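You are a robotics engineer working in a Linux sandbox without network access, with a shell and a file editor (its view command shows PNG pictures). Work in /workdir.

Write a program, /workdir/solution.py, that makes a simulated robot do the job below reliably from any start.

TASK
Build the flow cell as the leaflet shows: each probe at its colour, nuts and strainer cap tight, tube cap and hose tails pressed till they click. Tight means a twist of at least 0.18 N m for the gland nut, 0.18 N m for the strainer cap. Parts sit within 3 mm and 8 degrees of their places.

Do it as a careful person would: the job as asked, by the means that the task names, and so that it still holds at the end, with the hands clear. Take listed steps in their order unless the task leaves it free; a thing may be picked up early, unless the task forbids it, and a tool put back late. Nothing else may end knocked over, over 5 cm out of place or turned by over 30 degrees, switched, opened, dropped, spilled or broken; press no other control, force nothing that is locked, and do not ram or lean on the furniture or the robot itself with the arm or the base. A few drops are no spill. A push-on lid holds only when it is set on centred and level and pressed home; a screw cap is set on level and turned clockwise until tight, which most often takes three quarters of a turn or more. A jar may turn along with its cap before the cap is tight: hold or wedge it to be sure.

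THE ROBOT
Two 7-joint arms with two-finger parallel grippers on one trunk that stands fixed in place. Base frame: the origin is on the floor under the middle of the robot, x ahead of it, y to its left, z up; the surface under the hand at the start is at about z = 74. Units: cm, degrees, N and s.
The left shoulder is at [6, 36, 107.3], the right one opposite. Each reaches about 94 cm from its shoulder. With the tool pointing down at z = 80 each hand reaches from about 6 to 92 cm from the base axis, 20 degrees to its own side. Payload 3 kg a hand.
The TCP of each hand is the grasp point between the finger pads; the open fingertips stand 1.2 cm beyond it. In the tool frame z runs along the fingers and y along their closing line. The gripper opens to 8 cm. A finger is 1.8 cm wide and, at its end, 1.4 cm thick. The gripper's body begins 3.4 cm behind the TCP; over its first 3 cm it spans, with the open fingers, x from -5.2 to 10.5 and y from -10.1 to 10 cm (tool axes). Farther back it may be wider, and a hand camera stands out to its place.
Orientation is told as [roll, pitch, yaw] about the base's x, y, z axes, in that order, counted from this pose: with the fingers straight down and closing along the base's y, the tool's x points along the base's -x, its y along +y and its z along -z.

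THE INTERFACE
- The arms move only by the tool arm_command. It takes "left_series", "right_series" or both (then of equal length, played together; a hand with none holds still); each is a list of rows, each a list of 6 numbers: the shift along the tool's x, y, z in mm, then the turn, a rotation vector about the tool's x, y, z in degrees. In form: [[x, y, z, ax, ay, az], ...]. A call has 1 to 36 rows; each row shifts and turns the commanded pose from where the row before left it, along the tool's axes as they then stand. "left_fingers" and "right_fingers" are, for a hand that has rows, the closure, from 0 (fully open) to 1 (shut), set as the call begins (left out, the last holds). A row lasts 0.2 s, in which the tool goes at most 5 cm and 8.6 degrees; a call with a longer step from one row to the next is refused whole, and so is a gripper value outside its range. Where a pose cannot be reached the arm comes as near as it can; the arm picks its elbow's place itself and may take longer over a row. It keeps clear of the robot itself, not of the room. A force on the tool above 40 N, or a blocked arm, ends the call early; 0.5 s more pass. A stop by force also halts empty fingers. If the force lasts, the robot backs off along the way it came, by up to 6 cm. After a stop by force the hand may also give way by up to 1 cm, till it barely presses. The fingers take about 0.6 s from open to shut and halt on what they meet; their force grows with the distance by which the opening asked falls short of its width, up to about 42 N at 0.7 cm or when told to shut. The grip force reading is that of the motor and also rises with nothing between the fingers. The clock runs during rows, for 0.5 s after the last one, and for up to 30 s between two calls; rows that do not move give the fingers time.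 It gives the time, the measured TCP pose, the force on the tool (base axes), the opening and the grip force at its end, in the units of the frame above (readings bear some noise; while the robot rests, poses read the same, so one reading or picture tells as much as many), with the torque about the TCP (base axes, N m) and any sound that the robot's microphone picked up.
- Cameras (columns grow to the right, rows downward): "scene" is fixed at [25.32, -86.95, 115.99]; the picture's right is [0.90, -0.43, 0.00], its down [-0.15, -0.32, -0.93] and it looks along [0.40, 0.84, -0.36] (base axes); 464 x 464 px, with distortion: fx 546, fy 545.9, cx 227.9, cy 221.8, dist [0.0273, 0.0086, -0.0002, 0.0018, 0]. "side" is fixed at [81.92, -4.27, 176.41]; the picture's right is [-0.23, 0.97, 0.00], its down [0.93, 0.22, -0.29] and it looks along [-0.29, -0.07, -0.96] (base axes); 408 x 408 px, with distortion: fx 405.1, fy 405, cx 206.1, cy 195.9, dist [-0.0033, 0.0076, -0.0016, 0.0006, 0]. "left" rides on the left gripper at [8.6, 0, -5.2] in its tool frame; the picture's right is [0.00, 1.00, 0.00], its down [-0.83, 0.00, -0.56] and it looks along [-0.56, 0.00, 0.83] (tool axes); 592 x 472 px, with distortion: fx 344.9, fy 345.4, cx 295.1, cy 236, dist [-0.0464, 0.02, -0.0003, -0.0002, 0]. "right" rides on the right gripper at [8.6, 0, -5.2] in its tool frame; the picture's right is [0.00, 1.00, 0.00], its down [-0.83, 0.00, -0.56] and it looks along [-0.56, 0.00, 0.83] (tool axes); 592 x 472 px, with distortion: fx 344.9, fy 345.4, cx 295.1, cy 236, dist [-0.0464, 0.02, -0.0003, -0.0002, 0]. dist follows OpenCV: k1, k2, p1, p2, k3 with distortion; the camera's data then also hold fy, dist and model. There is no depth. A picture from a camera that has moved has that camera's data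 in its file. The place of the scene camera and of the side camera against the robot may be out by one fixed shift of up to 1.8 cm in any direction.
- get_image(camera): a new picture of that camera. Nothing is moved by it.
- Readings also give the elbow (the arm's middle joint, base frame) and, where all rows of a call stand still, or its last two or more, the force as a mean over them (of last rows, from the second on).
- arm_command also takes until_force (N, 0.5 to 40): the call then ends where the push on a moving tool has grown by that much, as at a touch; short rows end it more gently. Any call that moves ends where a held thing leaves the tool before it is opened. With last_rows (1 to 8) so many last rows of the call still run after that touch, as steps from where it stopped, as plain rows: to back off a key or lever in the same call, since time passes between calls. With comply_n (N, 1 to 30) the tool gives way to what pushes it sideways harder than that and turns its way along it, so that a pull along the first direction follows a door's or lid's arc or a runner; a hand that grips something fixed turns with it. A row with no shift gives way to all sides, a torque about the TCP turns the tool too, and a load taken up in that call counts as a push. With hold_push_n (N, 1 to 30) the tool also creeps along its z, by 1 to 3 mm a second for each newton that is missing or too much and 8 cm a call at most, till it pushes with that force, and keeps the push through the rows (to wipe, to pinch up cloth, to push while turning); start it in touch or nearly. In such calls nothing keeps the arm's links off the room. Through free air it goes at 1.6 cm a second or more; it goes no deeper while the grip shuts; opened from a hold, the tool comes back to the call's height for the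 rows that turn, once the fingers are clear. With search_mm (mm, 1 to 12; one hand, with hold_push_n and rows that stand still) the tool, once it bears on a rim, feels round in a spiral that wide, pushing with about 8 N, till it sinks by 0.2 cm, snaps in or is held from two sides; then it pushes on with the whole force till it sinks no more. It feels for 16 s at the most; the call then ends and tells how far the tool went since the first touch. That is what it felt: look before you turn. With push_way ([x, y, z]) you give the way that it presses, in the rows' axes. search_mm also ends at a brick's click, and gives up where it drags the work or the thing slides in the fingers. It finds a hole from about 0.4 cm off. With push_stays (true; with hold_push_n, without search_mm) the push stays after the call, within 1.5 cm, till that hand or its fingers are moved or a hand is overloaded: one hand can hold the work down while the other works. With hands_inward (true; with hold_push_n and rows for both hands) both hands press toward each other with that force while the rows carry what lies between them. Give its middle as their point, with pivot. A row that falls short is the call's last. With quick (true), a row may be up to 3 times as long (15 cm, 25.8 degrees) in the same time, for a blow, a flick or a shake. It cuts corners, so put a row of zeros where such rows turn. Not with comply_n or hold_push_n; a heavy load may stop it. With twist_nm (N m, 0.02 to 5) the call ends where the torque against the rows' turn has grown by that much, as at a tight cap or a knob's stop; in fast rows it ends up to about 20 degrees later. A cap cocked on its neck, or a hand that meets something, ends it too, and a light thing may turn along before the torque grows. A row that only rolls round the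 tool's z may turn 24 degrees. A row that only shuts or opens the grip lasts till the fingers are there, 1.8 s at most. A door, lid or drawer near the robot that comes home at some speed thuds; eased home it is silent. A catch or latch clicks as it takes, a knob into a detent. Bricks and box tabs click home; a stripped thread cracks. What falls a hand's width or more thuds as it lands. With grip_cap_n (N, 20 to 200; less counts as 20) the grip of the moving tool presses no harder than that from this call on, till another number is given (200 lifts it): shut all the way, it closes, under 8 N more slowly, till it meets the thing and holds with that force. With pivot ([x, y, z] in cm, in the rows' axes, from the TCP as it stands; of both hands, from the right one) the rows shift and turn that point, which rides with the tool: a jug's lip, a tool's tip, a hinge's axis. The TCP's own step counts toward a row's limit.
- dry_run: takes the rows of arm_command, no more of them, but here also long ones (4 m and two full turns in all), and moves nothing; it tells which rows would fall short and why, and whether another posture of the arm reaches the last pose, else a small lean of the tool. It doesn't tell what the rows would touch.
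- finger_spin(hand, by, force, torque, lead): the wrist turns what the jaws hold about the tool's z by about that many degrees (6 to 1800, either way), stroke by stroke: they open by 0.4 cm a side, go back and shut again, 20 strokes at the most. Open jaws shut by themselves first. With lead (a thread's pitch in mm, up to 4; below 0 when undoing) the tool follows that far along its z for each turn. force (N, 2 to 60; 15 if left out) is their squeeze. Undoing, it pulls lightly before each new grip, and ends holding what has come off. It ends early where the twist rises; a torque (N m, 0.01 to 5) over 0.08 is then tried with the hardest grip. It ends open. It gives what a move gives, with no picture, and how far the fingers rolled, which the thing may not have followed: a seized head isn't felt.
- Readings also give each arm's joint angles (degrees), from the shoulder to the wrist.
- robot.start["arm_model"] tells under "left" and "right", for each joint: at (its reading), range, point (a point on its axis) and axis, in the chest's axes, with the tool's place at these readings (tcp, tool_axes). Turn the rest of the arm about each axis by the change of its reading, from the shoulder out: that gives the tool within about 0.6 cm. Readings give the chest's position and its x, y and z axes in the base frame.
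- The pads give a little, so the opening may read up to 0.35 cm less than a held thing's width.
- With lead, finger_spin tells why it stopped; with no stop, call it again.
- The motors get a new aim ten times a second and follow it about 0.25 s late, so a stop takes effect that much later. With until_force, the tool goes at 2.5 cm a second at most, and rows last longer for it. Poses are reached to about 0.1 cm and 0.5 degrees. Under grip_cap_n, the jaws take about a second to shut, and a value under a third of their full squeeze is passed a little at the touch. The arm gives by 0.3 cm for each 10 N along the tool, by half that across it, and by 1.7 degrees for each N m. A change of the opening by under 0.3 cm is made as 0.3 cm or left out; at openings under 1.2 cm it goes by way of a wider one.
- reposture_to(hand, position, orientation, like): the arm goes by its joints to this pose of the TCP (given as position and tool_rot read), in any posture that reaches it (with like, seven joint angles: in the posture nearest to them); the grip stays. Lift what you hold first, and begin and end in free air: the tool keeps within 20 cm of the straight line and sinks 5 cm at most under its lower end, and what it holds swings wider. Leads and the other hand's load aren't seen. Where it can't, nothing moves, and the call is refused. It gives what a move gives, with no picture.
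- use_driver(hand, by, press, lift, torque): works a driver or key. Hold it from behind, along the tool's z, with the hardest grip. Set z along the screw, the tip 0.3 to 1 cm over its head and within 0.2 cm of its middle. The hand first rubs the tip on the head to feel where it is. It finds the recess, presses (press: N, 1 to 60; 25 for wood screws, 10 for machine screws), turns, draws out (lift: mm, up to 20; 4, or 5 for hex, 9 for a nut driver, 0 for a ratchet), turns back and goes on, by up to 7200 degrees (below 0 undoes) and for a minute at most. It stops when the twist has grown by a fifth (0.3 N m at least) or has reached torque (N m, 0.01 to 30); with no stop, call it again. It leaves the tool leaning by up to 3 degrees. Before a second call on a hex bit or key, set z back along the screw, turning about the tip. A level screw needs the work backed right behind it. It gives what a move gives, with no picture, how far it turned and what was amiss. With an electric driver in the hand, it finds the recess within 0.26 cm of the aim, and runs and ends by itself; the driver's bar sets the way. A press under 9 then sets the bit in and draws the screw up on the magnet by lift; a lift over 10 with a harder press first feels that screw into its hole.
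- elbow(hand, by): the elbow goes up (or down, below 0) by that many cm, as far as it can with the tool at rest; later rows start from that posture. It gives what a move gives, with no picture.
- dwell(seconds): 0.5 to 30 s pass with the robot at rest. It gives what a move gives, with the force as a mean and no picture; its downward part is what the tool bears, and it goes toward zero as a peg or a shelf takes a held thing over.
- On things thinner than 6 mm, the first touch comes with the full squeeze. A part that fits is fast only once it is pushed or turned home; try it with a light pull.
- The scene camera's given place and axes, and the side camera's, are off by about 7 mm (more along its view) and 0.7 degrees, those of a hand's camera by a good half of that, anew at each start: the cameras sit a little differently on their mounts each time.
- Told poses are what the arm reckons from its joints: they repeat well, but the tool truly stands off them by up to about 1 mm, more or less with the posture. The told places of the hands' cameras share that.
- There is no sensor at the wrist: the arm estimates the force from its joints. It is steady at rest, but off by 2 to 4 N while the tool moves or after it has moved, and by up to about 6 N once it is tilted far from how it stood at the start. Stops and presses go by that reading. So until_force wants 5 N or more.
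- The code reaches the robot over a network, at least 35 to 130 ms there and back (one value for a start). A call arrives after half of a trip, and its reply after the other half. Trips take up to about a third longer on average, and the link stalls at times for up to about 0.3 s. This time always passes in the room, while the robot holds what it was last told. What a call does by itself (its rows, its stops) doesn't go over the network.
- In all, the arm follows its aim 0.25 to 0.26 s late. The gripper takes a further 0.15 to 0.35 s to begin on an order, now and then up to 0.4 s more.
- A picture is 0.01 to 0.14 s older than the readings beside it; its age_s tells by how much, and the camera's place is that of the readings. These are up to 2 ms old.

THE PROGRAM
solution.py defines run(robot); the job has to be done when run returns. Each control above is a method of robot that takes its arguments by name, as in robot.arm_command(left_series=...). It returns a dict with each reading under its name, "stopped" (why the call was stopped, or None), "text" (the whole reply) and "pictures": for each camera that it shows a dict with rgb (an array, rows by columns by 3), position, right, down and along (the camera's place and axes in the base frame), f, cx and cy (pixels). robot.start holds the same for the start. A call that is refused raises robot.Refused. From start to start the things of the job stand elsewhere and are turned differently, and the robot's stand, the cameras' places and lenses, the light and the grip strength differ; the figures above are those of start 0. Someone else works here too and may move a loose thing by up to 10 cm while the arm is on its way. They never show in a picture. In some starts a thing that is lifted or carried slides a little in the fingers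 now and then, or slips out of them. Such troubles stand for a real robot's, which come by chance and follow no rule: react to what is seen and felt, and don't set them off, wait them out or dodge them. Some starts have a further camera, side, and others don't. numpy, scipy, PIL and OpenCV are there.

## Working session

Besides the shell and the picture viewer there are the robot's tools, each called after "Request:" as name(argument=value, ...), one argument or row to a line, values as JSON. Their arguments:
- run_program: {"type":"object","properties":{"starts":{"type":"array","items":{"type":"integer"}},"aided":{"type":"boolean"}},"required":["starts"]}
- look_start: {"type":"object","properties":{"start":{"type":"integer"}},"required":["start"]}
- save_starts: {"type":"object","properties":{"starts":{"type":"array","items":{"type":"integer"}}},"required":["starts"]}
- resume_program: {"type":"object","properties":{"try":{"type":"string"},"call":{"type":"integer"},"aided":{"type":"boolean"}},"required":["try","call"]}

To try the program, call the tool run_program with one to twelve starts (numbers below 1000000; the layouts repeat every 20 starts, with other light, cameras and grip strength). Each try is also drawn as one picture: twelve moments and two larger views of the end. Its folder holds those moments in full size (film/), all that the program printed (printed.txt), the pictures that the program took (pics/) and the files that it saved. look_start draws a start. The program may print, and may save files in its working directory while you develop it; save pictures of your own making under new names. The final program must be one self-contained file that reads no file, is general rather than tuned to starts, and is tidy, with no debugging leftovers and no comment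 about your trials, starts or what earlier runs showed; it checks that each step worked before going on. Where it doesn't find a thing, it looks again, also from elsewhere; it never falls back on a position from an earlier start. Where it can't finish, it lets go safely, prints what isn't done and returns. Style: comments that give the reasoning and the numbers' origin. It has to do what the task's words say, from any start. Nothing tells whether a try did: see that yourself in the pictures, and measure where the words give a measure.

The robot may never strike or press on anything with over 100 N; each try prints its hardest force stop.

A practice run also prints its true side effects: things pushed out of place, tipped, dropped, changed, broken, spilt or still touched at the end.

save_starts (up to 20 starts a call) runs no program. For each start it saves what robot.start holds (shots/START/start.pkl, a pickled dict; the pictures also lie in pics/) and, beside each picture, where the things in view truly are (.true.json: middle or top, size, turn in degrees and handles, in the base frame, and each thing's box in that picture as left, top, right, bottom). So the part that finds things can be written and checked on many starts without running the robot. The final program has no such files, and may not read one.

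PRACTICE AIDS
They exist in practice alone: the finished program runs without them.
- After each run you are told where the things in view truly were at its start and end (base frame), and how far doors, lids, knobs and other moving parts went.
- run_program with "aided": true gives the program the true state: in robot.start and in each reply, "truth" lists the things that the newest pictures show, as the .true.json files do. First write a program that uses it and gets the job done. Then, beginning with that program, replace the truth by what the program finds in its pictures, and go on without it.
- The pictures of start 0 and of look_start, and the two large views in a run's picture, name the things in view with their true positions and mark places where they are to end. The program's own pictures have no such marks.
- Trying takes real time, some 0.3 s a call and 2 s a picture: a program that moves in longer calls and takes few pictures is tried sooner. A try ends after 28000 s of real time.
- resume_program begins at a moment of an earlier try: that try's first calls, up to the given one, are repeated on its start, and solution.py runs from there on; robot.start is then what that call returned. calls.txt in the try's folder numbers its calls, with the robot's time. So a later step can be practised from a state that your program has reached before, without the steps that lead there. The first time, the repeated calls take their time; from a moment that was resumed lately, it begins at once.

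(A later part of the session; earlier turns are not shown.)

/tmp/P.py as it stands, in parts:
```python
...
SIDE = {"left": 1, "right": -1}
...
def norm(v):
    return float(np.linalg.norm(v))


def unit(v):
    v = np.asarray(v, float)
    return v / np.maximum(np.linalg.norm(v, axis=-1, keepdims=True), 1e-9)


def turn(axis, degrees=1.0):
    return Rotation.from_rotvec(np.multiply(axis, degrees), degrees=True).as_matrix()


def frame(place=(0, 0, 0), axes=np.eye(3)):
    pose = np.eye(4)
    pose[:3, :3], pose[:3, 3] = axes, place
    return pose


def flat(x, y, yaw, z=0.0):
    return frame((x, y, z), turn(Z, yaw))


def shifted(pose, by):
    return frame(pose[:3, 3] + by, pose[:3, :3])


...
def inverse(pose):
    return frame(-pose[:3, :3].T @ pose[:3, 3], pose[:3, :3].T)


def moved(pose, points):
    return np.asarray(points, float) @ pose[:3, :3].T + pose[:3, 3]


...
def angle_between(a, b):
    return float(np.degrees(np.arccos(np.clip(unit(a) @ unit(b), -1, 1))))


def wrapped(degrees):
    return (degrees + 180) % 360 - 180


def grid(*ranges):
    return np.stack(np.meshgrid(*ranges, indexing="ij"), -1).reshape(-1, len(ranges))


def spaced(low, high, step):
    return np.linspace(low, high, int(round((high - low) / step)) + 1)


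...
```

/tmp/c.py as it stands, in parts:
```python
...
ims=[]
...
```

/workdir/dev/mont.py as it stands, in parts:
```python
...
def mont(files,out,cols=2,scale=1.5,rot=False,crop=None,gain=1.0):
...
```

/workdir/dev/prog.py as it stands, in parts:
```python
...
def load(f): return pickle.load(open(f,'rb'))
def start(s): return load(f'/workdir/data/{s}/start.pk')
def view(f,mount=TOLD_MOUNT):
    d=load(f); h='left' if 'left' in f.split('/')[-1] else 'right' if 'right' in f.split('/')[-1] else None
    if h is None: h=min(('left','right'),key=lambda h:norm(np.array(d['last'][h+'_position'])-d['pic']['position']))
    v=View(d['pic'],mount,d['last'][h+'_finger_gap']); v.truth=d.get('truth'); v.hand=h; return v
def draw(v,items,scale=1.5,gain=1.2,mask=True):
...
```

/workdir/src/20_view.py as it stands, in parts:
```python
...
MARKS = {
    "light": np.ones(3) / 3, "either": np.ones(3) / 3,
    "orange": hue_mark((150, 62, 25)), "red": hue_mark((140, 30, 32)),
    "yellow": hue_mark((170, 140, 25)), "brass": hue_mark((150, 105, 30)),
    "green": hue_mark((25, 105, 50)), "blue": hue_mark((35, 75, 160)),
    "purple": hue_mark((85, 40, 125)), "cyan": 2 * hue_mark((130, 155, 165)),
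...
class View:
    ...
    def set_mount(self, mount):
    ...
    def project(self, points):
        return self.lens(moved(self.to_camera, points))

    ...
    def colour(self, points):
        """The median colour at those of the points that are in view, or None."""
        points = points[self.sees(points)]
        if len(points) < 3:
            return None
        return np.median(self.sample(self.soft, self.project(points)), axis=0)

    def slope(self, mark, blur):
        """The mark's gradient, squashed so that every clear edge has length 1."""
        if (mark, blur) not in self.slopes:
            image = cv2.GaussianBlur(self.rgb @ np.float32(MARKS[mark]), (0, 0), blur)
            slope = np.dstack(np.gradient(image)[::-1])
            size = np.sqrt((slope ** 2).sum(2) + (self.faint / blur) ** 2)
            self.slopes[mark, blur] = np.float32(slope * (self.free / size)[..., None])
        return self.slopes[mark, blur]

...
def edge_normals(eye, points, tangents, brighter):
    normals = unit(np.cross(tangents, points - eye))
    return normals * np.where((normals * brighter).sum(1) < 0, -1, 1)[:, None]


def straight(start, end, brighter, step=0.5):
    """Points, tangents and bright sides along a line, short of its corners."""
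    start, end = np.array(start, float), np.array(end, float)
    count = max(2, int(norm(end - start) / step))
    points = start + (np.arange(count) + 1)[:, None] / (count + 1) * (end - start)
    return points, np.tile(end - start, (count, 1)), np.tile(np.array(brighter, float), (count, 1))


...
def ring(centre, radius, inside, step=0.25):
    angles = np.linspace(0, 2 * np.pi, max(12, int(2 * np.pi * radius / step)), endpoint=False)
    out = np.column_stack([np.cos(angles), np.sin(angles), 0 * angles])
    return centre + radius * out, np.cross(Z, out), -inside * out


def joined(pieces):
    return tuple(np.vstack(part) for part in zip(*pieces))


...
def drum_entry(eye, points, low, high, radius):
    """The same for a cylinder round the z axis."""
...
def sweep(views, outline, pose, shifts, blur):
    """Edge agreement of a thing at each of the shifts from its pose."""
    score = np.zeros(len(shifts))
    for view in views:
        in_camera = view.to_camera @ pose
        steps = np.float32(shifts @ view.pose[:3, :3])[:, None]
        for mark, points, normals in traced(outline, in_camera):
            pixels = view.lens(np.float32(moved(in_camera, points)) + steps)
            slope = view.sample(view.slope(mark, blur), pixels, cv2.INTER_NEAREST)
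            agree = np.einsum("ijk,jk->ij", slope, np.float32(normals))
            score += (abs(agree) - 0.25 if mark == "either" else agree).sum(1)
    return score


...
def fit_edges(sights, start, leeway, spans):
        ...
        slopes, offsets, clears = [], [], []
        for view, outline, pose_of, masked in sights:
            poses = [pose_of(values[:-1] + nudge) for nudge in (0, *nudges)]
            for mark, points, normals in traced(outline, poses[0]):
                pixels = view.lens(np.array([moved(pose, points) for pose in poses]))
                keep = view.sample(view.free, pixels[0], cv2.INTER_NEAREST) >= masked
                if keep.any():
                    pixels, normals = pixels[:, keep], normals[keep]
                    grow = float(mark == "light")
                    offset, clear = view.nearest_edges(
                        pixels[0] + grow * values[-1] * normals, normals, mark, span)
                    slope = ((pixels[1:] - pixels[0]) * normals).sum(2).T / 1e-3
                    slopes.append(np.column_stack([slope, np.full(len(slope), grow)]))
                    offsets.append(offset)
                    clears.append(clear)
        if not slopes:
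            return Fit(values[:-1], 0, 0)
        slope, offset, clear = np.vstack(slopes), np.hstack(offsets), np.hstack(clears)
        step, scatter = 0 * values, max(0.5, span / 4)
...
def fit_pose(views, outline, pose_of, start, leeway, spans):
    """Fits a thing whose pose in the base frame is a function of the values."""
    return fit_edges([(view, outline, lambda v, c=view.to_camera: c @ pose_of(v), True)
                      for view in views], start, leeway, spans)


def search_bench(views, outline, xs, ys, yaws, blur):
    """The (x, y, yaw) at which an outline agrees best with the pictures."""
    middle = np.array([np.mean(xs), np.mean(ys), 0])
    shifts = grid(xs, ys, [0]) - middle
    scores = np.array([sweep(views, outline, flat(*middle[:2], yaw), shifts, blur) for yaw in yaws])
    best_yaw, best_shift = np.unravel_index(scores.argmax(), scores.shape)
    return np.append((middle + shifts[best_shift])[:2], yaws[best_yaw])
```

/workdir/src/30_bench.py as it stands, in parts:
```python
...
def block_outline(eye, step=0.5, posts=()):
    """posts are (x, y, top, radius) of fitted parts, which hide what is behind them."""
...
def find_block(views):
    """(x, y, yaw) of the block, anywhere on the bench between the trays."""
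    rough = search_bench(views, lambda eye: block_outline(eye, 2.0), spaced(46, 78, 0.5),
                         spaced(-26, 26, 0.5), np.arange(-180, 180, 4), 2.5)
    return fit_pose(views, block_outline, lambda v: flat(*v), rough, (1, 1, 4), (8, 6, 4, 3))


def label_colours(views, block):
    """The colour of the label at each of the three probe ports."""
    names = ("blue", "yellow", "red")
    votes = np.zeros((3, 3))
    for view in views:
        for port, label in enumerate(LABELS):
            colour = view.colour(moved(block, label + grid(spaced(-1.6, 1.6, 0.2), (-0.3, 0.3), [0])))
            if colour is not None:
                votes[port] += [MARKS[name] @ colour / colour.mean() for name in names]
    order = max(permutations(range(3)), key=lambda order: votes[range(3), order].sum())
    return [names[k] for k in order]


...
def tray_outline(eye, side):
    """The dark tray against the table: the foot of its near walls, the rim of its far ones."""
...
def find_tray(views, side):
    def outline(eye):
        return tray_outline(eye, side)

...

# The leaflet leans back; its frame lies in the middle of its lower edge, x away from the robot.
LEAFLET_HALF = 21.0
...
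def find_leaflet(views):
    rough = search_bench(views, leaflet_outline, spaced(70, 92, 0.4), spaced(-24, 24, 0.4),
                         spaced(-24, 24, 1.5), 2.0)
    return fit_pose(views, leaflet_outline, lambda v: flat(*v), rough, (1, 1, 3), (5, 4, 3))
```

View /workdir/v/m.png

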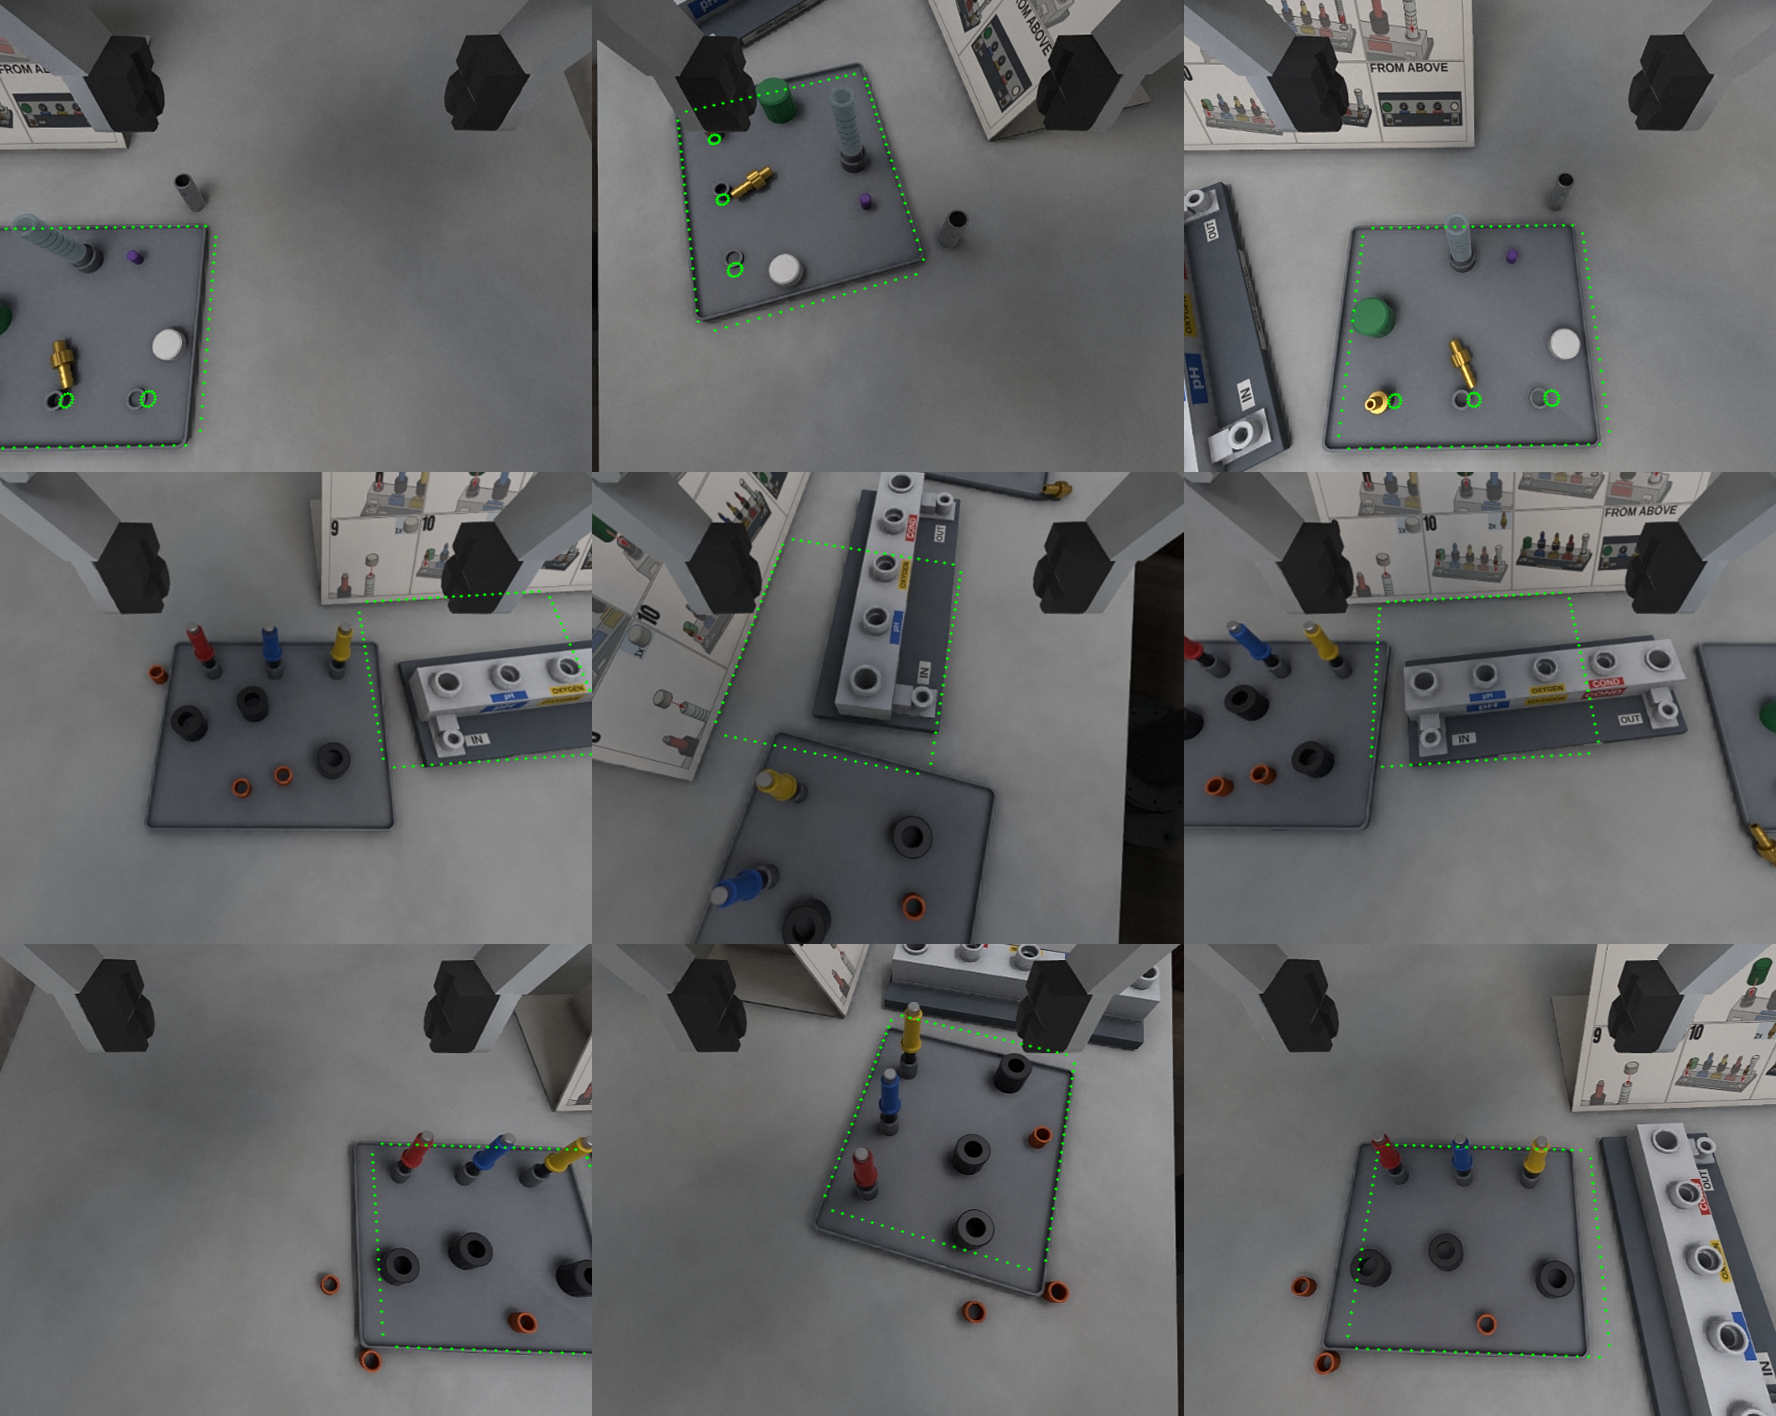

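```bash
cd /workdir && python3 - <<'EOF'
f='src/20_view.py'; s=open(f).read()
s=s.replace("(self.faint / blur) ** 2","self.faint ** 2")
a=s.index('def search_bench')
s=s[:a]+'''def search_bench(views, outline, xs, ys, yaws):
    """The fit (x, y, yaw) of an outline somewhere within these bounds.

    A coarse pass over the whole range gives a few likely places; each is then tried finely.
    """
    def best(xs, ys, yaws, blur):
        middle = np.array([np.mean(xs), np.mean(ys), 0])
        shifts = grid(xs, ys, [0]) - middle
        scores = [sweep(views, outline, flat(*middle[:2], yaw), shifts, blur) for yaw in yaws]
        return [(score.max(), *(middle + shifts[score.argmax()])[:2], yaw)
                for score, yaw in zip(scores, yaws)]

    near = spaced(-1.5, 1.5, 0.15)
    rough = sorted(best(spaced(*xs, 0.6), spaced(*ys, 0.6), spaced(*yaws, 3), 3.0))[-4:]
    fine = max(place for _, x, y, yaw in rough
               for place in best(x + near, y + near, yaw + spaced(-2, 2, 1), 1.5))
    return fit_pose(views, outline, lambda v: flat(*v), fine[1:], (0.5, 0.5, 2), (4, 3, 2))


'''
open(f,'w').write(s)
f='src/30_bench.py'; s=open(f).read()
a=s.index('    rough = search_bench(views, lambda eye: block'); b=s.index('def label_colours')
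s=s[:a]+'''    return search_bench(views, lambda eye: block_outline(eye, 1.5), (46, 78), (-26, 26), (-180, 177))


'''+s[b:]
a=s.index('    def outline(eye):\n        return tray_outline'); b=s.index('# The leaflet leans')
s=s[:a]+'''    return search_bench(views, lambda eye: tray_outline(eye, side), (48, 76),
                        sorted(SIDE[side] * np.array([10, 55])), (-30, 30))


'''+s[b:]
a=s.index('    rough = search_bench(views, leaflet')
s=s[:a]+'''    return search_bench(views, leaflet_outline, (70, 94), (-26, 26), (-24, 24))


'''
open(f,'w').write(s)
EOF
cat > dev/t5.py <<'EOF'
from prog import *
cal=load('dev/cal.pkl'); T={}
for s in range(int(sys.argv[1]),int(sys.argv[2])):
  line=f'{s}'; b=start(s)['truth'][0]
  for h,k in SIDE.items():
    vs=[view(f'data/{s}/{h}_s{i}.pkl') for i in range(4)]; t=time.time()
    B=find_block(vs[3:]); 
    for v in vs: v.set_mount(cal[s,h][0])
    f=find_tray(vs[:3],h); T[s,h]=f.values; I=inverse(flat(*f.values))
    g=find_leaflet(vs[2:]); T[s,h+'L']=g.values
    line+=f' | {time.time()-t:.0f}s B {norm(B.values[:2]-b["centre"][:2]):.1f} {wrapped(B.values[2]-b["yaw"]):.0f} {B.share:.2f} T {f.share:.2f} '+str([moved(I,t['centre'])[:2].round(1).tolist() for t in start(s)['truth'] if t['name'] in (('acidity probe',) if k>0 else ('sight tube',))])
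    line+=f' L {g.values.round(1)} {g.share:.2f}'
  print(line)
pickle.dump(T,open(f'dev/trays{sys.argv[1]}.pkl','wb'))
EOF
export OMP_NUM_THREADS=1; (python3 dev/t5.py 20 30 > /tmp/a.txt &  sleep 1; python3 dev/t5.py 30 40 > /tmp/b.txt; wait); cat /tmp/a.txt /tmp/b.txt
```

```text
20 | 6s B 0.4 1 0.59 T 0.68 [[6.7, -0.1]] L [78.1 -5.  -0.8] 0.88 | 6s B 0.7 -0 0.83 T 0.70 [[6.5, -0.1]] L [78.4 -5.2 -1.1] 0.77
21 | 6s B 0.3 1 0.80 T 0.83 [[6.6, -0.1]] L [80.  13.3 -8.3] 0.92 | 7s B 0.4 0 0.81 T 0.65 [[6.7, -0.1]] L [80.1 13.2 -8.5] 0.89
22 | 6s B 0.5 -0 0.71 T 0.78 [[6.7, 0.1]] L [78.4 -1.5  0.8] 0.94 | 7s B 5.5 -1 0.45 T 0.75 [[6.7, -0.0]] L [78.5 -1.4  0.9] 0.88
23 | 6s B 0.7 0 0.86 T 0.69 [[6.6, 0.1]] L [ 86.8 -12.1 -10.4] 0.95 | 6s B 0.7 -0 0.53 T 0.70 [[6.7, -0.0]] L [ 86.8 -11.9 -10.6] 0.93
24 | 6s B 0.5 0 0.88 T 0.75 [[6.5, 0.1]] L [ 85.5 -15.8  14.1] 0.96 | 6s B 0.5 0 0.62 T 0.78 [[6.6, 0.1]] L [ 85.4 -15.8  14. ] 0.94
25 | 6s B 0.3 0 0.88 T 0.83 [[6.5, -0.0]] L [79.7  6.  -9.8] 0.92 | 7s B 0.6 0 0.82 T 0.80 [[6.7, -0.1]] L [79.5  6.  -9.8] 0.91
26 | 6s B 0.9 0 0.89 T 0.69 [[6.6, 0.0]] L [81.5  2.8 -4.4] 0.91 | 6s B 1.0 1 0.53 T 0.62 [[6.7, -0.2]] L [81.3  3.  -4.2] 0.91
27 | 6s B 0.4 1 0.82 T 0.73 [[6.5, 0.1]] L [79.7  5.8  2.4] 0.80 | 7s B 0.1 0 0.62 T 0.67 [[6.5, 0.1]] L [79.7  5.5  1.6] 0.92
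28 | 6s B 1.0 -0 0.45 T 0.77 [[6.6, -0.0]] L [82.6 -7.  -2. ] 0.93 | 6s B 0.5 -0 0.49 T 0.82 [[6.7, -0.1]] L [82.7 -7.1 -2.1] 0.93
29 | 6s B 0.6 -0 0.88 T 0.72 [[6.7, -0.1]] L [83.1 10.7 12.4] 0.93 | 7s B 0.4 -0 0.75 T 0.72 [[6.8, -0.2]] L [83.2 10.7 12.2] 0.90
30 | 6s B 0.3 0 0.74 T 0.72 [[6.8, -0.1]] L [79.3  1.9  0.4] 0.92 | 6s B 0.2 1 0.76 T 0.71 [[6.6, -0.1]] L [79.7  1.9  0.3] 0.93
31 | 6s B 0.4 -0 0.81 T 0.76 [[6.5, -0.1]] L [ 82.5 -11.8   6.6] 0.94 | 7s B 0.3 -0 0.84 T 0.74 [[6.5, -0.0]] L [ 82.5 -12.1   6.2] 0.85
32 | 6s B 0.0 -0 0.83 T 0.58 [[6.7, 0.1]] L [ 83.6 -10.1  -1.8] 0.92 | 6s B 0.3 0 0.74 T 0.84 [[6.6, -0.0]] L [ 83.6 -10.1  -1.7] 0.92
33 | 6s B 0.9 0 0.82 T 0.72 [[6.6, -0.1]] L [84.  16.6  3.7] 0.96 | 6s B 0.9 0 0.70 T 0.60 [[6.5, -0.1]] L [84.3 16.7  3.6] 0.91
34 | 6s B 0.4 -0 0.56 T 0.66 [[6.5, 0.0]] L [ 79.2 -11.6  -1.5] 0.90 | 6s B 0.2 0 0.64 T 0.77 [[6.5, -0.0]] L [ 79.2 -11.7  -1.6] 0.88
35 | 6s B 0.3 -1 0.72 T 0.76 [[6.5, -0.2]] L [88.1  3.4 -6.8] 0.93 | 6s B 0.1 -0 0.61 T 0.71 [[6.6, -0.1]] L [88.2  3.4 -6.9] 0.91
36 | 6s B 0.3 -0 0.72 T 0.70 [[6.6, 0.0]] L [82.7  5.1  2.1] 0.78 | 6s B 0.5 -1 0.81 T 0.80 [[6.7, -0.0]] L [82.7  5.   1.8] 0.94
37 | 6s B 0.4 -0 0.82 T 0.42 [[6.5, 8.4]] L [ 77.4 -12.1   2.4] 0.95 | 7s B 0.6 -0 0.71 T 0.76 [[6.6, 0.0]] L [ 77.4 -12.1   2.2] 0.84
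38 | 6s B 0.9 1 0.76 T 0.67 [[6.5, 0.1]] L [ 88.1 -11.2   0.8] 0.95 | 6s B 0.2 0 0.72 T 0.71 [[6.6, 0.1]] L [ 88.1 -11.3   0.7] 0.93
39 | 6s B 0.5 0 0.56 T 0.72 [[6.6, 0.0]] L [80.  12.9 -9.3] 0.89 | 6s B 0.6 -0 0.90 T 0.79 [[6.5, 0.0]] L [80.1 12.9 -9.4] 0.93
```

```bash
cd /workdir && python3 - <<'EOF'
f='src/20_view.py'; s=open(f).read()
s=s.replace('''        """The mark's gradient, squashed so that every clear edge has length 1."""''','''        """The mark's gradient, squashed so that every clear edge has length 1, and the mask."""''')
s=s.replace('''np.float32(slope * (self.free / size)[..., None])''','''np.float32(np.dstack([slope * (self.free / size)[..., None], self.free]))''')
s=s.replace('''            agree = np.einsum("ijk,jk->ij", slope, np.float32(normals))
            score += (abs(agree) - 0.25 if mark == "either" else agree).sum(1)
''','''            agree = np.einsum("ijk,jk->ij", slope[..., :2], np.float32(normals))
            # A point in view that finds no edge counts against the place.
            score += (abs(agree) - 0.35 * slope[..., 2] if mark == "either"
                      else agree - 0.2 * slope[..., 2]).sum(1)
''')
a=s.index('def search_bench')
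s=s[:a]+'''def peaks(scores, places, count, apart):
    """Indices of the best scores whose places lie apart."""
    scores, picked = np.array(scores), []
    while len(picked) < count and np.isfinite(scores.max()):
        picked.append(scores.argmax())
        scores[np.linalg.norm(places - places[picked[-1]], axis=1) < apart] = -np.inf
    return picked


def search_bench(views, outline, xs, ys, yaws):
    """The fit (x, y, yaw) of an outline somewhere within these bounds.

    A coarse pass over the whole range gives a few likely places; each is then tried finely.
    """
    def likely(xs, ys, yaws, blur, count):
        middle = np.array([np.mean(xs), np.mean(ys), 0])
        places = grid(xs, ys, [0])
        scores = np.array([sweep(views, outline, flat(*middle[:2], yaw), places - middle, blur)
                           for yaw in yaws])
        return [(*places[k, :2], yaws[scores[:, k].argmax()]) for k in peaks(scores.max(0), places, count, 2)]

    near = spaced(-1.8, 1.8, 0.15)
    fine = [likely(x + near, y + near, yaw + spaced(-3, 3, 1), 1.5, 1)[0]
            for x, y, yaw in likely(spaced(*xs, 0.6), spaced(*ys, 0.6), spaced(*yaws, 3), 3.0, 6)]
    return max((fit_pose(views, outline, lambda v: flat(*v), place, (0.5, 0.5, 2), (4, 3, 2))
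                for place in fine), key=lambda fit: fit.evidence)


'''
open(f,'w').write(s)
EOF
export OMP_NUM_THREADS=1; (python3 dev/t5.py 20 30 > /tmp/a.txt &  sleep 1; python3 dev/t5.py 30 40 > /tmp/b.txt; wait); cat /tmp/a.txt /tmp/b.txt | sed 's/ L \[[^]]*\]//g'
```

```text
20 | 7s B 0.4 1 0.59 T 0.68 [[6.7, -0.1]] 0.88 | 7s B 0.7 -0 0.83 T 0.70 [[6.5, -0.1]] 0.77
21 | 7s B 0.3 1 0.80 T 0.83 [[6.6, -0.1]] 0.92 | 7s B 0.4 0 0.81 T 0.65 [[6.7, -0.1]] 0.89
22 | 7s B 0.5 -0 0.71 T 0.78 [[6.7, 0.1]] 0.94 | 7s B 0.6 -1 0.71 T 0.75 [[6.7, -0.0]] 0.88
23 | 7s B 0.7 0 0.86 T 0.69 [[6.6, 0.1]] 0.95 | 7s B 0.7 -0 0.53 T 0.70 [[6.7, -0.0]] 0.93
24 | 7s B 0.5 0 0.88 T 0.75 [[6.5, 0.1]] 0.96 | 7s B 0.5 0 0.62 T 0.78 [[6.6, 0.1]] 0.94
25 | 7s B 0.3 0 0.88 T 0.83 [[6.5, -0.0]] 0.92 | 7s B 0.6 0 0.82 T 0.80 [[6.7, -0.1]] 0.91
26 | 7s B 0.9 0 0.89 T 0.69 [[6.6, 0.0]] 0.91 | 7s B 1.0 1 0.53 T 0.62 [[6.7, -0.2]] 0.91
27 | 7s B 0.4 1 0.82 T 0.73 [[6.5, 0.1]] 0.80 | 7s B 0.1 0 0.62 T 0.67 [[6.5, 0.1]] 0.92
28 | 7s B 1.0 -0 0.45 T 0.77 [[6.6, -0.0]] 0.93 | 7s B 0.5 -0 0.49 T 0.82 [[6.7, -0.1]] 0.93
29 | 7s B 0.6 -0 0.88 T 0.72 [[6.7, -0.1]] 0.93 | 7s B 0.4 -0 0.75 T 0.72 [[6.8, -0.2]] 0.90
30 | 7s B 0.3 0 0.74 T 0.72 [[6.8, -0.1]] 0.92 | 7s B 0.2 1 0.76 T 0.71 [[6.6, -0.1]] 0.93
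31 | 7s B 0.4 -0 0.81 T 0.76 [[6.5, -0.1]] 0.94 | 8s B 0.3 -0 0.84 T 0.74 [[6.5, -0.0]] 0.85
32 | 7s B 0.0 -0 0.83 T 0.58 [[6.7, 0.1]] 0.92 | 7s B 0.3 0 0.74 T 0.84 [[6.6, -0.0]] 0.92
33 | 7s B 0.9 0 0.82 T 0.72 [[6.6, -0.1]] 0.96 | 7s B 0.9 0 0.70 T 0.60 [[6.5, -0.1]] 0.91
34 | 7s B 0.4 -0 0.56 T 0.66 [[6.5, 0.0]] 0.90 | 7s B 0.2 0 0.64 T 0.77 [[6.5, -0.0]] 0.88
35 | 7s B 0.3 -1 0.72 T 0.76 [[6.5, -0.2]] 0.93 | 7s B 0.1 -0 0.61 T 0.71 [[6.6, -0.1]] 0.91
36 | 7s B 0.3 -0 0.72 T 0.70 [[6.6, 0.0]] 0.78 | 7s B 0.5 -1 0.81 T 0.80 [[6.7, -0.0]] 0.94
37 | 7s B 0.4 -0 0.82 T 0.76 [[6.5, 0.1]] 0.95 | 7s B 0.6 -0 0.71 T 0.76 [[6.6, 0.0]] 0.84
38 | 7s B 0.9 1 0.76 T 0.67 [[6.5, 0.1]] 0.95 | 7s B 0.2 0 0.72 T 0.71 [[6.6, 0.1]] 0.93
39 | 7s B 0.5 0 0.56 T 0.72 [[6.6, 0.0]] 0.89 | 7s B 0.6 -0 0.90 T 0.79 [[6.5, 0.0]] 0.93
```

```bash
cd /workdir && python3 - <<'EOF'
f='src/20_view.py'; s=open(f).read()
s=s.replace('''"either": np.ones(3) / 3,''','''"dark": -np.ones(3) / 3, "either": np.ones(3) / 3,''')
s=s.replace('''grow = float(mark == "light")''','''grow = {"light": 1.0, "dark": -1.0}.get(mark, 0.0)''')
s=s.replace('''pixels[0] + grow * values[-1] * normals''','''pixels[0] + grow * values[-1] * normals''')
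open(f,'w').write(s)
EOF
cat > src/40_parts.py <<'EOF'
# ------------------------------------------------------------------- parts

@dataclass(frozen=True)
class Kind:
    """A round part. Heights count from its foot, which is the end that goes in first."""
    name: str
    mark: str
    drums: tuple          # (from, to, radius, mark) of each cylinder that it is made of
    bores: tuple          # radii of the openings in its foot and its top
    width: float          # where the fingers hold it
    grip: float           # height of the TCP on it, taken from above
    alike: bool = False   # whether its ends are alike

    @property
    def length(self):
        return self.drums[-1][1]

    @property
    def radius(self):
        return max(drum[2] for drum in self.drums)

    @property
    def stubby(self):
        """Stubby parts stand safely on either end."""
        return self.length < 3.5 * self.radius

    def outline(self, eye):
        """Its silhouette, and the opening that faces the eye."""
        groups = {}
        for low, high, radius, mark in self.drums:
            pieces = [ring(height * Z, radius, 1, 0.2) for height in (low, high)]
            bearing = np.degrees(np.arctan2(eye[1], eye[0]))
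            aside = np.degrees(np.arccos(min(1, radius / max(norm(eye[:2]), 1e-6))))
            for out in (turn(Z, bearing + aside)[:, 0], turn(Z, bearing - aside)[:, 0]):
                pieces.append(straight(radius * out + low * Z, radius * out + high * Z, -out, 0.2))
            groups.setdefault(mark, []).extend(pieces)
        outline = []
        for mark, pieces in groups.items():
            points, tangents, inward = joined(pieces)
            normals = edge_normals(eye, points, tangents, inward)
            # On the silhouette, the mark is seen just to one side of the point and not to the other.
            own = np.array([drum[3] == mark for drum in self.drums] + [False])
            sides = [own[self.first_drum(eye, points + k * 0.03 * normals)] for k in (1, -1)]
            keep = sides[0] != sides[1]
            if mark:
                outline.append((mark, points[keep], (normals * np.where(sides[0], 1, -1)[:, None])[keep]))
        for height, bore, out in zip((0, self.length), self.bores, (-Z, Z)):
            if bore and angle_between(eye - height * Z, out) < 72:
                points, tangents, brighter = ring(height * Z, bore, -1, 0.2)
                outline.append(("light", points, edge_normals(eye, points, tangents, brighter)))
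        return outline

    def first_drum(self, eye, points):
        """Which drum the sight line through each point meets first; -1 for none."""
        entries = np.array([drum_entry(eye, points, *drum[:3]) for drum in self.drums])
        return np.where(np.isfinite(entries.min(0)), entries.argmin(0), -1)

    def skin(self, mark=None, swell=0.0, step=0.3):
        """Points all over it, or over the drums with this mark."""
        return np.vstack([ring(height * Z, radius + swell, 1, step)[0]
                          for low, high, radius, drum_mark in self.drums if mark in (None, drum_mark)
                          for height in spaced(low - swell, high + swell, step)])


def probe(colour):
    drums = (0, 4.25, 0.6, "dark"), (4.25, 4.5, 1.0, colour), (4.5, 8.3, 0.75, colour), (8.3, 8.9, 0.5, "")
    return Kind(colour + " probe", colour, drums, (0, 0), 1.5, 7.0)


SEAL = Kind("seal", "orange", ((0, 1.6, 0.85, "orange"),), (0.66, 0.66), 1.7, 1.95, True)
PROBES = {colour: probe(colour) for colour in ("blue", "yellow", "red")}
NUT = Kind("nut", "dark", ((0, 2.6, 1.6, "dark"),), (1.3, 0.82), 3.2, 3.0)
SCREEN = Kind("screen", "either", ((0, 5.4, 0.9, "either"),), (0.73, 0.73), 1.8, 5.4, True)
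CAP = Kind("strainer cap", "green", ((0, 3.1, 1.7, "green"), (3.1, 3.2, 1.58, "green")), (1.42, 0), 3.4, 3.3)
TUBE = Kind("sight tube", "cyan", ((0, 2.2, 1.0, "either"), (2.2, 9.6, 1.0, "cyan")), (0, 0), 2.0, 8.5)
FLOAT = Kind("float", "purple", ((0, 1.8, 0.55, "purple"),), (0, 0), 1.1, 2.1, True)
LID = Kind("tube cap", "light", ((0, 1.4, 1.35, "light"), (1.4, 1.5, 1.24, "light")), (1.03, 0), 2.7, 1.55)
TAIL = Kind("hose tail", "brass",
            ((0, 1.15, 0.5, "brass"), (1.15, 2.3, 0.9, "brass"), (2.3, 4.4, 0.45, "brass")), (0, 0), 0.9, 4.0)
KINDS = (*PROBES.values(), SEAL, CAP, FLOAT, TAIL, TUBE, NUT, LID, SCREEN)


EOF
cat >> dev/prog.py <<'EOF'
NAMES={'probe seal':SEAL,'acidity probe':PROBES['blue'],'oxygen probe':PROBES['yellow'],'conductivity probe':PROBES['red'],'gland nut':NUT,'strainer screen':SCREEN,'strainer cap':CAP,'sight tube':TUBE,'meter float':FLOAT,'tube cap':LID,'hose tail':TAIL}
EOF
cat > dev/t7.py <<'EOF'
from prog import *
cal=load('dev/cal.pkl'); R={}; E={}; ims=[]
for s in range(20,40):
  T=start(s)['truth']
  for h in SIDE:
    vs=[view(f'data/{s}/{h}_s{i}.pkl',cal[s,h][0]) for i in range(3)]
    for i,t in enumerate(T):
        f=f'data/{s}/{h}_p{i}.pkl'
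        if t['name'] not in NAMES or t['tilt']>4 or not glob.glob(f): continue
        k=NAMES[t['name']]; p0=frame((*t['centre'][:2],t['foot_top_z'][0])); c=view(f,cal[s,h][0])
        g=fit_pose([c],k.outline,lambda v:shifted(p0,v),[0,0,0],[.3,.3,.05],(8,5,3,2)); a=fit_pose(vs,k.outline,lambda v:shifted(p0,v),[0,0,0],[.3,.3,.5],(4,3,2))
        E.setdefault(k.name,[]).append([*g.values,g.share,*a.values,a.share,*(g.values-a.values)[:2]])
        pose=shifted(p0,a.values)
        if s==24 and len(E[k.name])%1==0: 
            uv=c.project(moved(pose,k.length/2*Z)); im=draw(c,[(k.outline,shifted(p0,g.values))],2,1.3,False); ims.append(cv2.getRectSubPix(im,(300,360),tuple(map(float,uv*2)))[::-1,::-1])
        for v in vs:
            col=v.colour(moved(pose,k.skin(k.mark,-.25)))
            if col is None: continue
            bg=v.colour(moved(pose,ring(0*Z,k.radius+2,1)[0])); 
            if bg is None: continue
            ch=col-col.mean(); m=MARKS[k.mark]
            R.setdefault(k.name,[]).append([*unit(ch),norm(ch)/col.mean(),col.mean()/bg.mean(),unit(ch)@unit(m)])
for k in R: print(k.ljust(13),len(R[k]),np.percentile(R[k],2,0),np.median(R[k],0),np.percentile(R[k],98,0))
for k in E: print(k.ljust(13),np.median(E[k],0),np.std(E[k],0),np.min(E[k],0)[[3,7]])
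mont(ims,'v/m.png',7,0.9)
EOF
python3 dev/t7.py
```

```text
seal          165 [ 0.78 -0.27 -0.59  0.7   0.27  0.99] [ 0.79 -0.22 -0.57  0.99  0.41  1.  ] [ 0.8  -0.19 -0.53  1.21  0.6   1.  ]
blue probe    60 [-0.63 -0.18  0.76  0.67  0.53  1.  ] [-0.62 -0.15  0.77  0.81  0.67  1.  ] [-0.6  -0.13  0.78  0.92  0.87  1.  ]
yellow probe  60 [ 0.52  0.23 -0.8   0.73  0.7   1.  ] [ 0.55  0.24 -0.8   0.84  0.89  1.  ] [ 0.57  0.28 -0.79  0.9   1.04  1.  ]
red probe     59 [ 0.82 -0.42 -0.42  0.8   0.56  1.  ] [ 0.82 -0.41 -0.41  1.03  0.62  1.  ] [ 0.82 -0.39 -0.4   1.22  0.81  1.  ]
nut           179 [-0.67 -0.69  0.72  0.02  0.25 -0.  ] [-0.45 -0.37  0.81  0.05  0.41 -0.  ] [-0.03 -0.07  0.82  0.1   0.66  0.  ]
screen        58 [-0.8  -0.29  0.47  0.01  0.52 -0.  ] [-0.68 -0.05  0.73  0.04  0.69  0.  ] [-0.51  0.35  0.81  0.08  0.84  0.  ]
sight tube    60 [-0.8   0.06  0.53  0.09  0.88  0.99] [-0.78  0.18  0.6   0.12  1.1   1.  ] [-0.74  0.27  0.67  0.14  1.29  1.  ]
float         59 [-0.14 -0.68  0.73  0.39  0.4   0.98] [-0.09 -0.66  0.75  0.5   0.7   0.99] [-0.04 -0.63  0.77  0.65  0.98  1.  ]
strainer cap  60 [-0.64  0.76 -0.18  0.35  0.45  1.  ] [-0.62  0.77 -0.15  0.54  0.71  1.  ] [-0.6   0.78 -0.12  0.62  0.93  1.  ]
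tube cap      58 [-0.78 -0.72 -0.7   0.    1.69 -0.  ] [-0.29 -0.26  0.74  0.01  1.87  0.  ] [0.81 0.24 0.81 0.02 1.98 0.  ]
hose tail     7 [ 0.61  0.11 -0.77  0.59  0.54  1.  ] [ 0.63  0.13 -0.76  0.66  0.64  1.  ] [ 0.65  0.16 -0.75  0.71  1.06  1.  ]
seal          [-0.03 -0.   -0.01  0.86 -0.03  0.01  0.04  0.84 -0.   -0.01] [0.07 0.08 0.   0.03 0.08 0.09 0.08 0.06 0.05 0.06] [0.8 0.6]
blue probe    [-0.01  0.02 -0.    0.59 -0.02  0.01  0.06  0.62  0.   -0.  ] [0.07 0.07 0.01 0.02 0.08 0.08 0.06 0.04 0.04 0.04] [0.55 0.56]
yellow probe  [-0.03  0.01 -0.    0.6  -0.03  0.03  0.04  0.65 -0.01 -0.01] [0.07 0.08 0.   0.02 0.1  0.08 0.07 0.02 0.05 0.03] [0.54 0.61]
red probe     [-0.03  0.03 -0.01  0.61 -0.04  0.03  0.07  0.65  0.01 -0.01] [0.06 0.06 0.   0.02 0.06 0.08 0.06 0.02 0.03 0.04] [0.58 0.6 ]
nut           [-0.01  0.01 -0.04  0.77 -0.01  0.01 -0.01  0.83 -0.01 -0.01] [0.07 0.07 0.01 0.06 0.08 0.08 0.07 0.05 0.04 0.04] [0.51 0.67]
screen        [-0.01  0.05 -0.01  0.59  0.02  0.02  0.04  0.62 -0.01  0.04] [0.07 0.08 0.01 0.09 0.08 0.08 0.1  0.07 0.05 0.05] [0.4  0.49]
sight tube    [ 0.14  0.02  0.01  0.43  0.01 -0.    0.02  0.35  0.14  0.  ] [0.08 0.07 0.01 0.03 0.09 0.08 0.23 0.04 0.06 0.03] [0.38 0.29]
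float         [-0.07 -0.04 -0.01  0.58 -0.    0.01 -0.15  0.58 -0.07 -0.04] [0.07 0.09 0.   0.12 0.06 0.09 0.12 0.06 0.03 0.04] [0.05 0.45]
strainer cap  [ 0.02  0.02 -0.05  0.66  0.02  0.03 -0.05  0.66  0.02  0.  ] [0.07 0.09 0.01 0.05 0.07 0.1  0.06 0.03 0.04 0.05] [0.53 0.58]
tube cap      [-0.02  0.   -0.01  0.93 -0.02  0.01  0.05  0.84  0.01 -0.01] [0.08 0.08 0.   0.01 0.07 0.08 0.07 0.05 0.04 0.04] [0.9  0.74]
hose tail     [-0.04  0.19 -0.02  0.58 -0.02  0.15 -0.01  0.65 -0.01  0.05] [0.04 0.   0.   0.01 0.09 0.01 0.15 0.01 0.05 0.02] [0.55 0.63]
```

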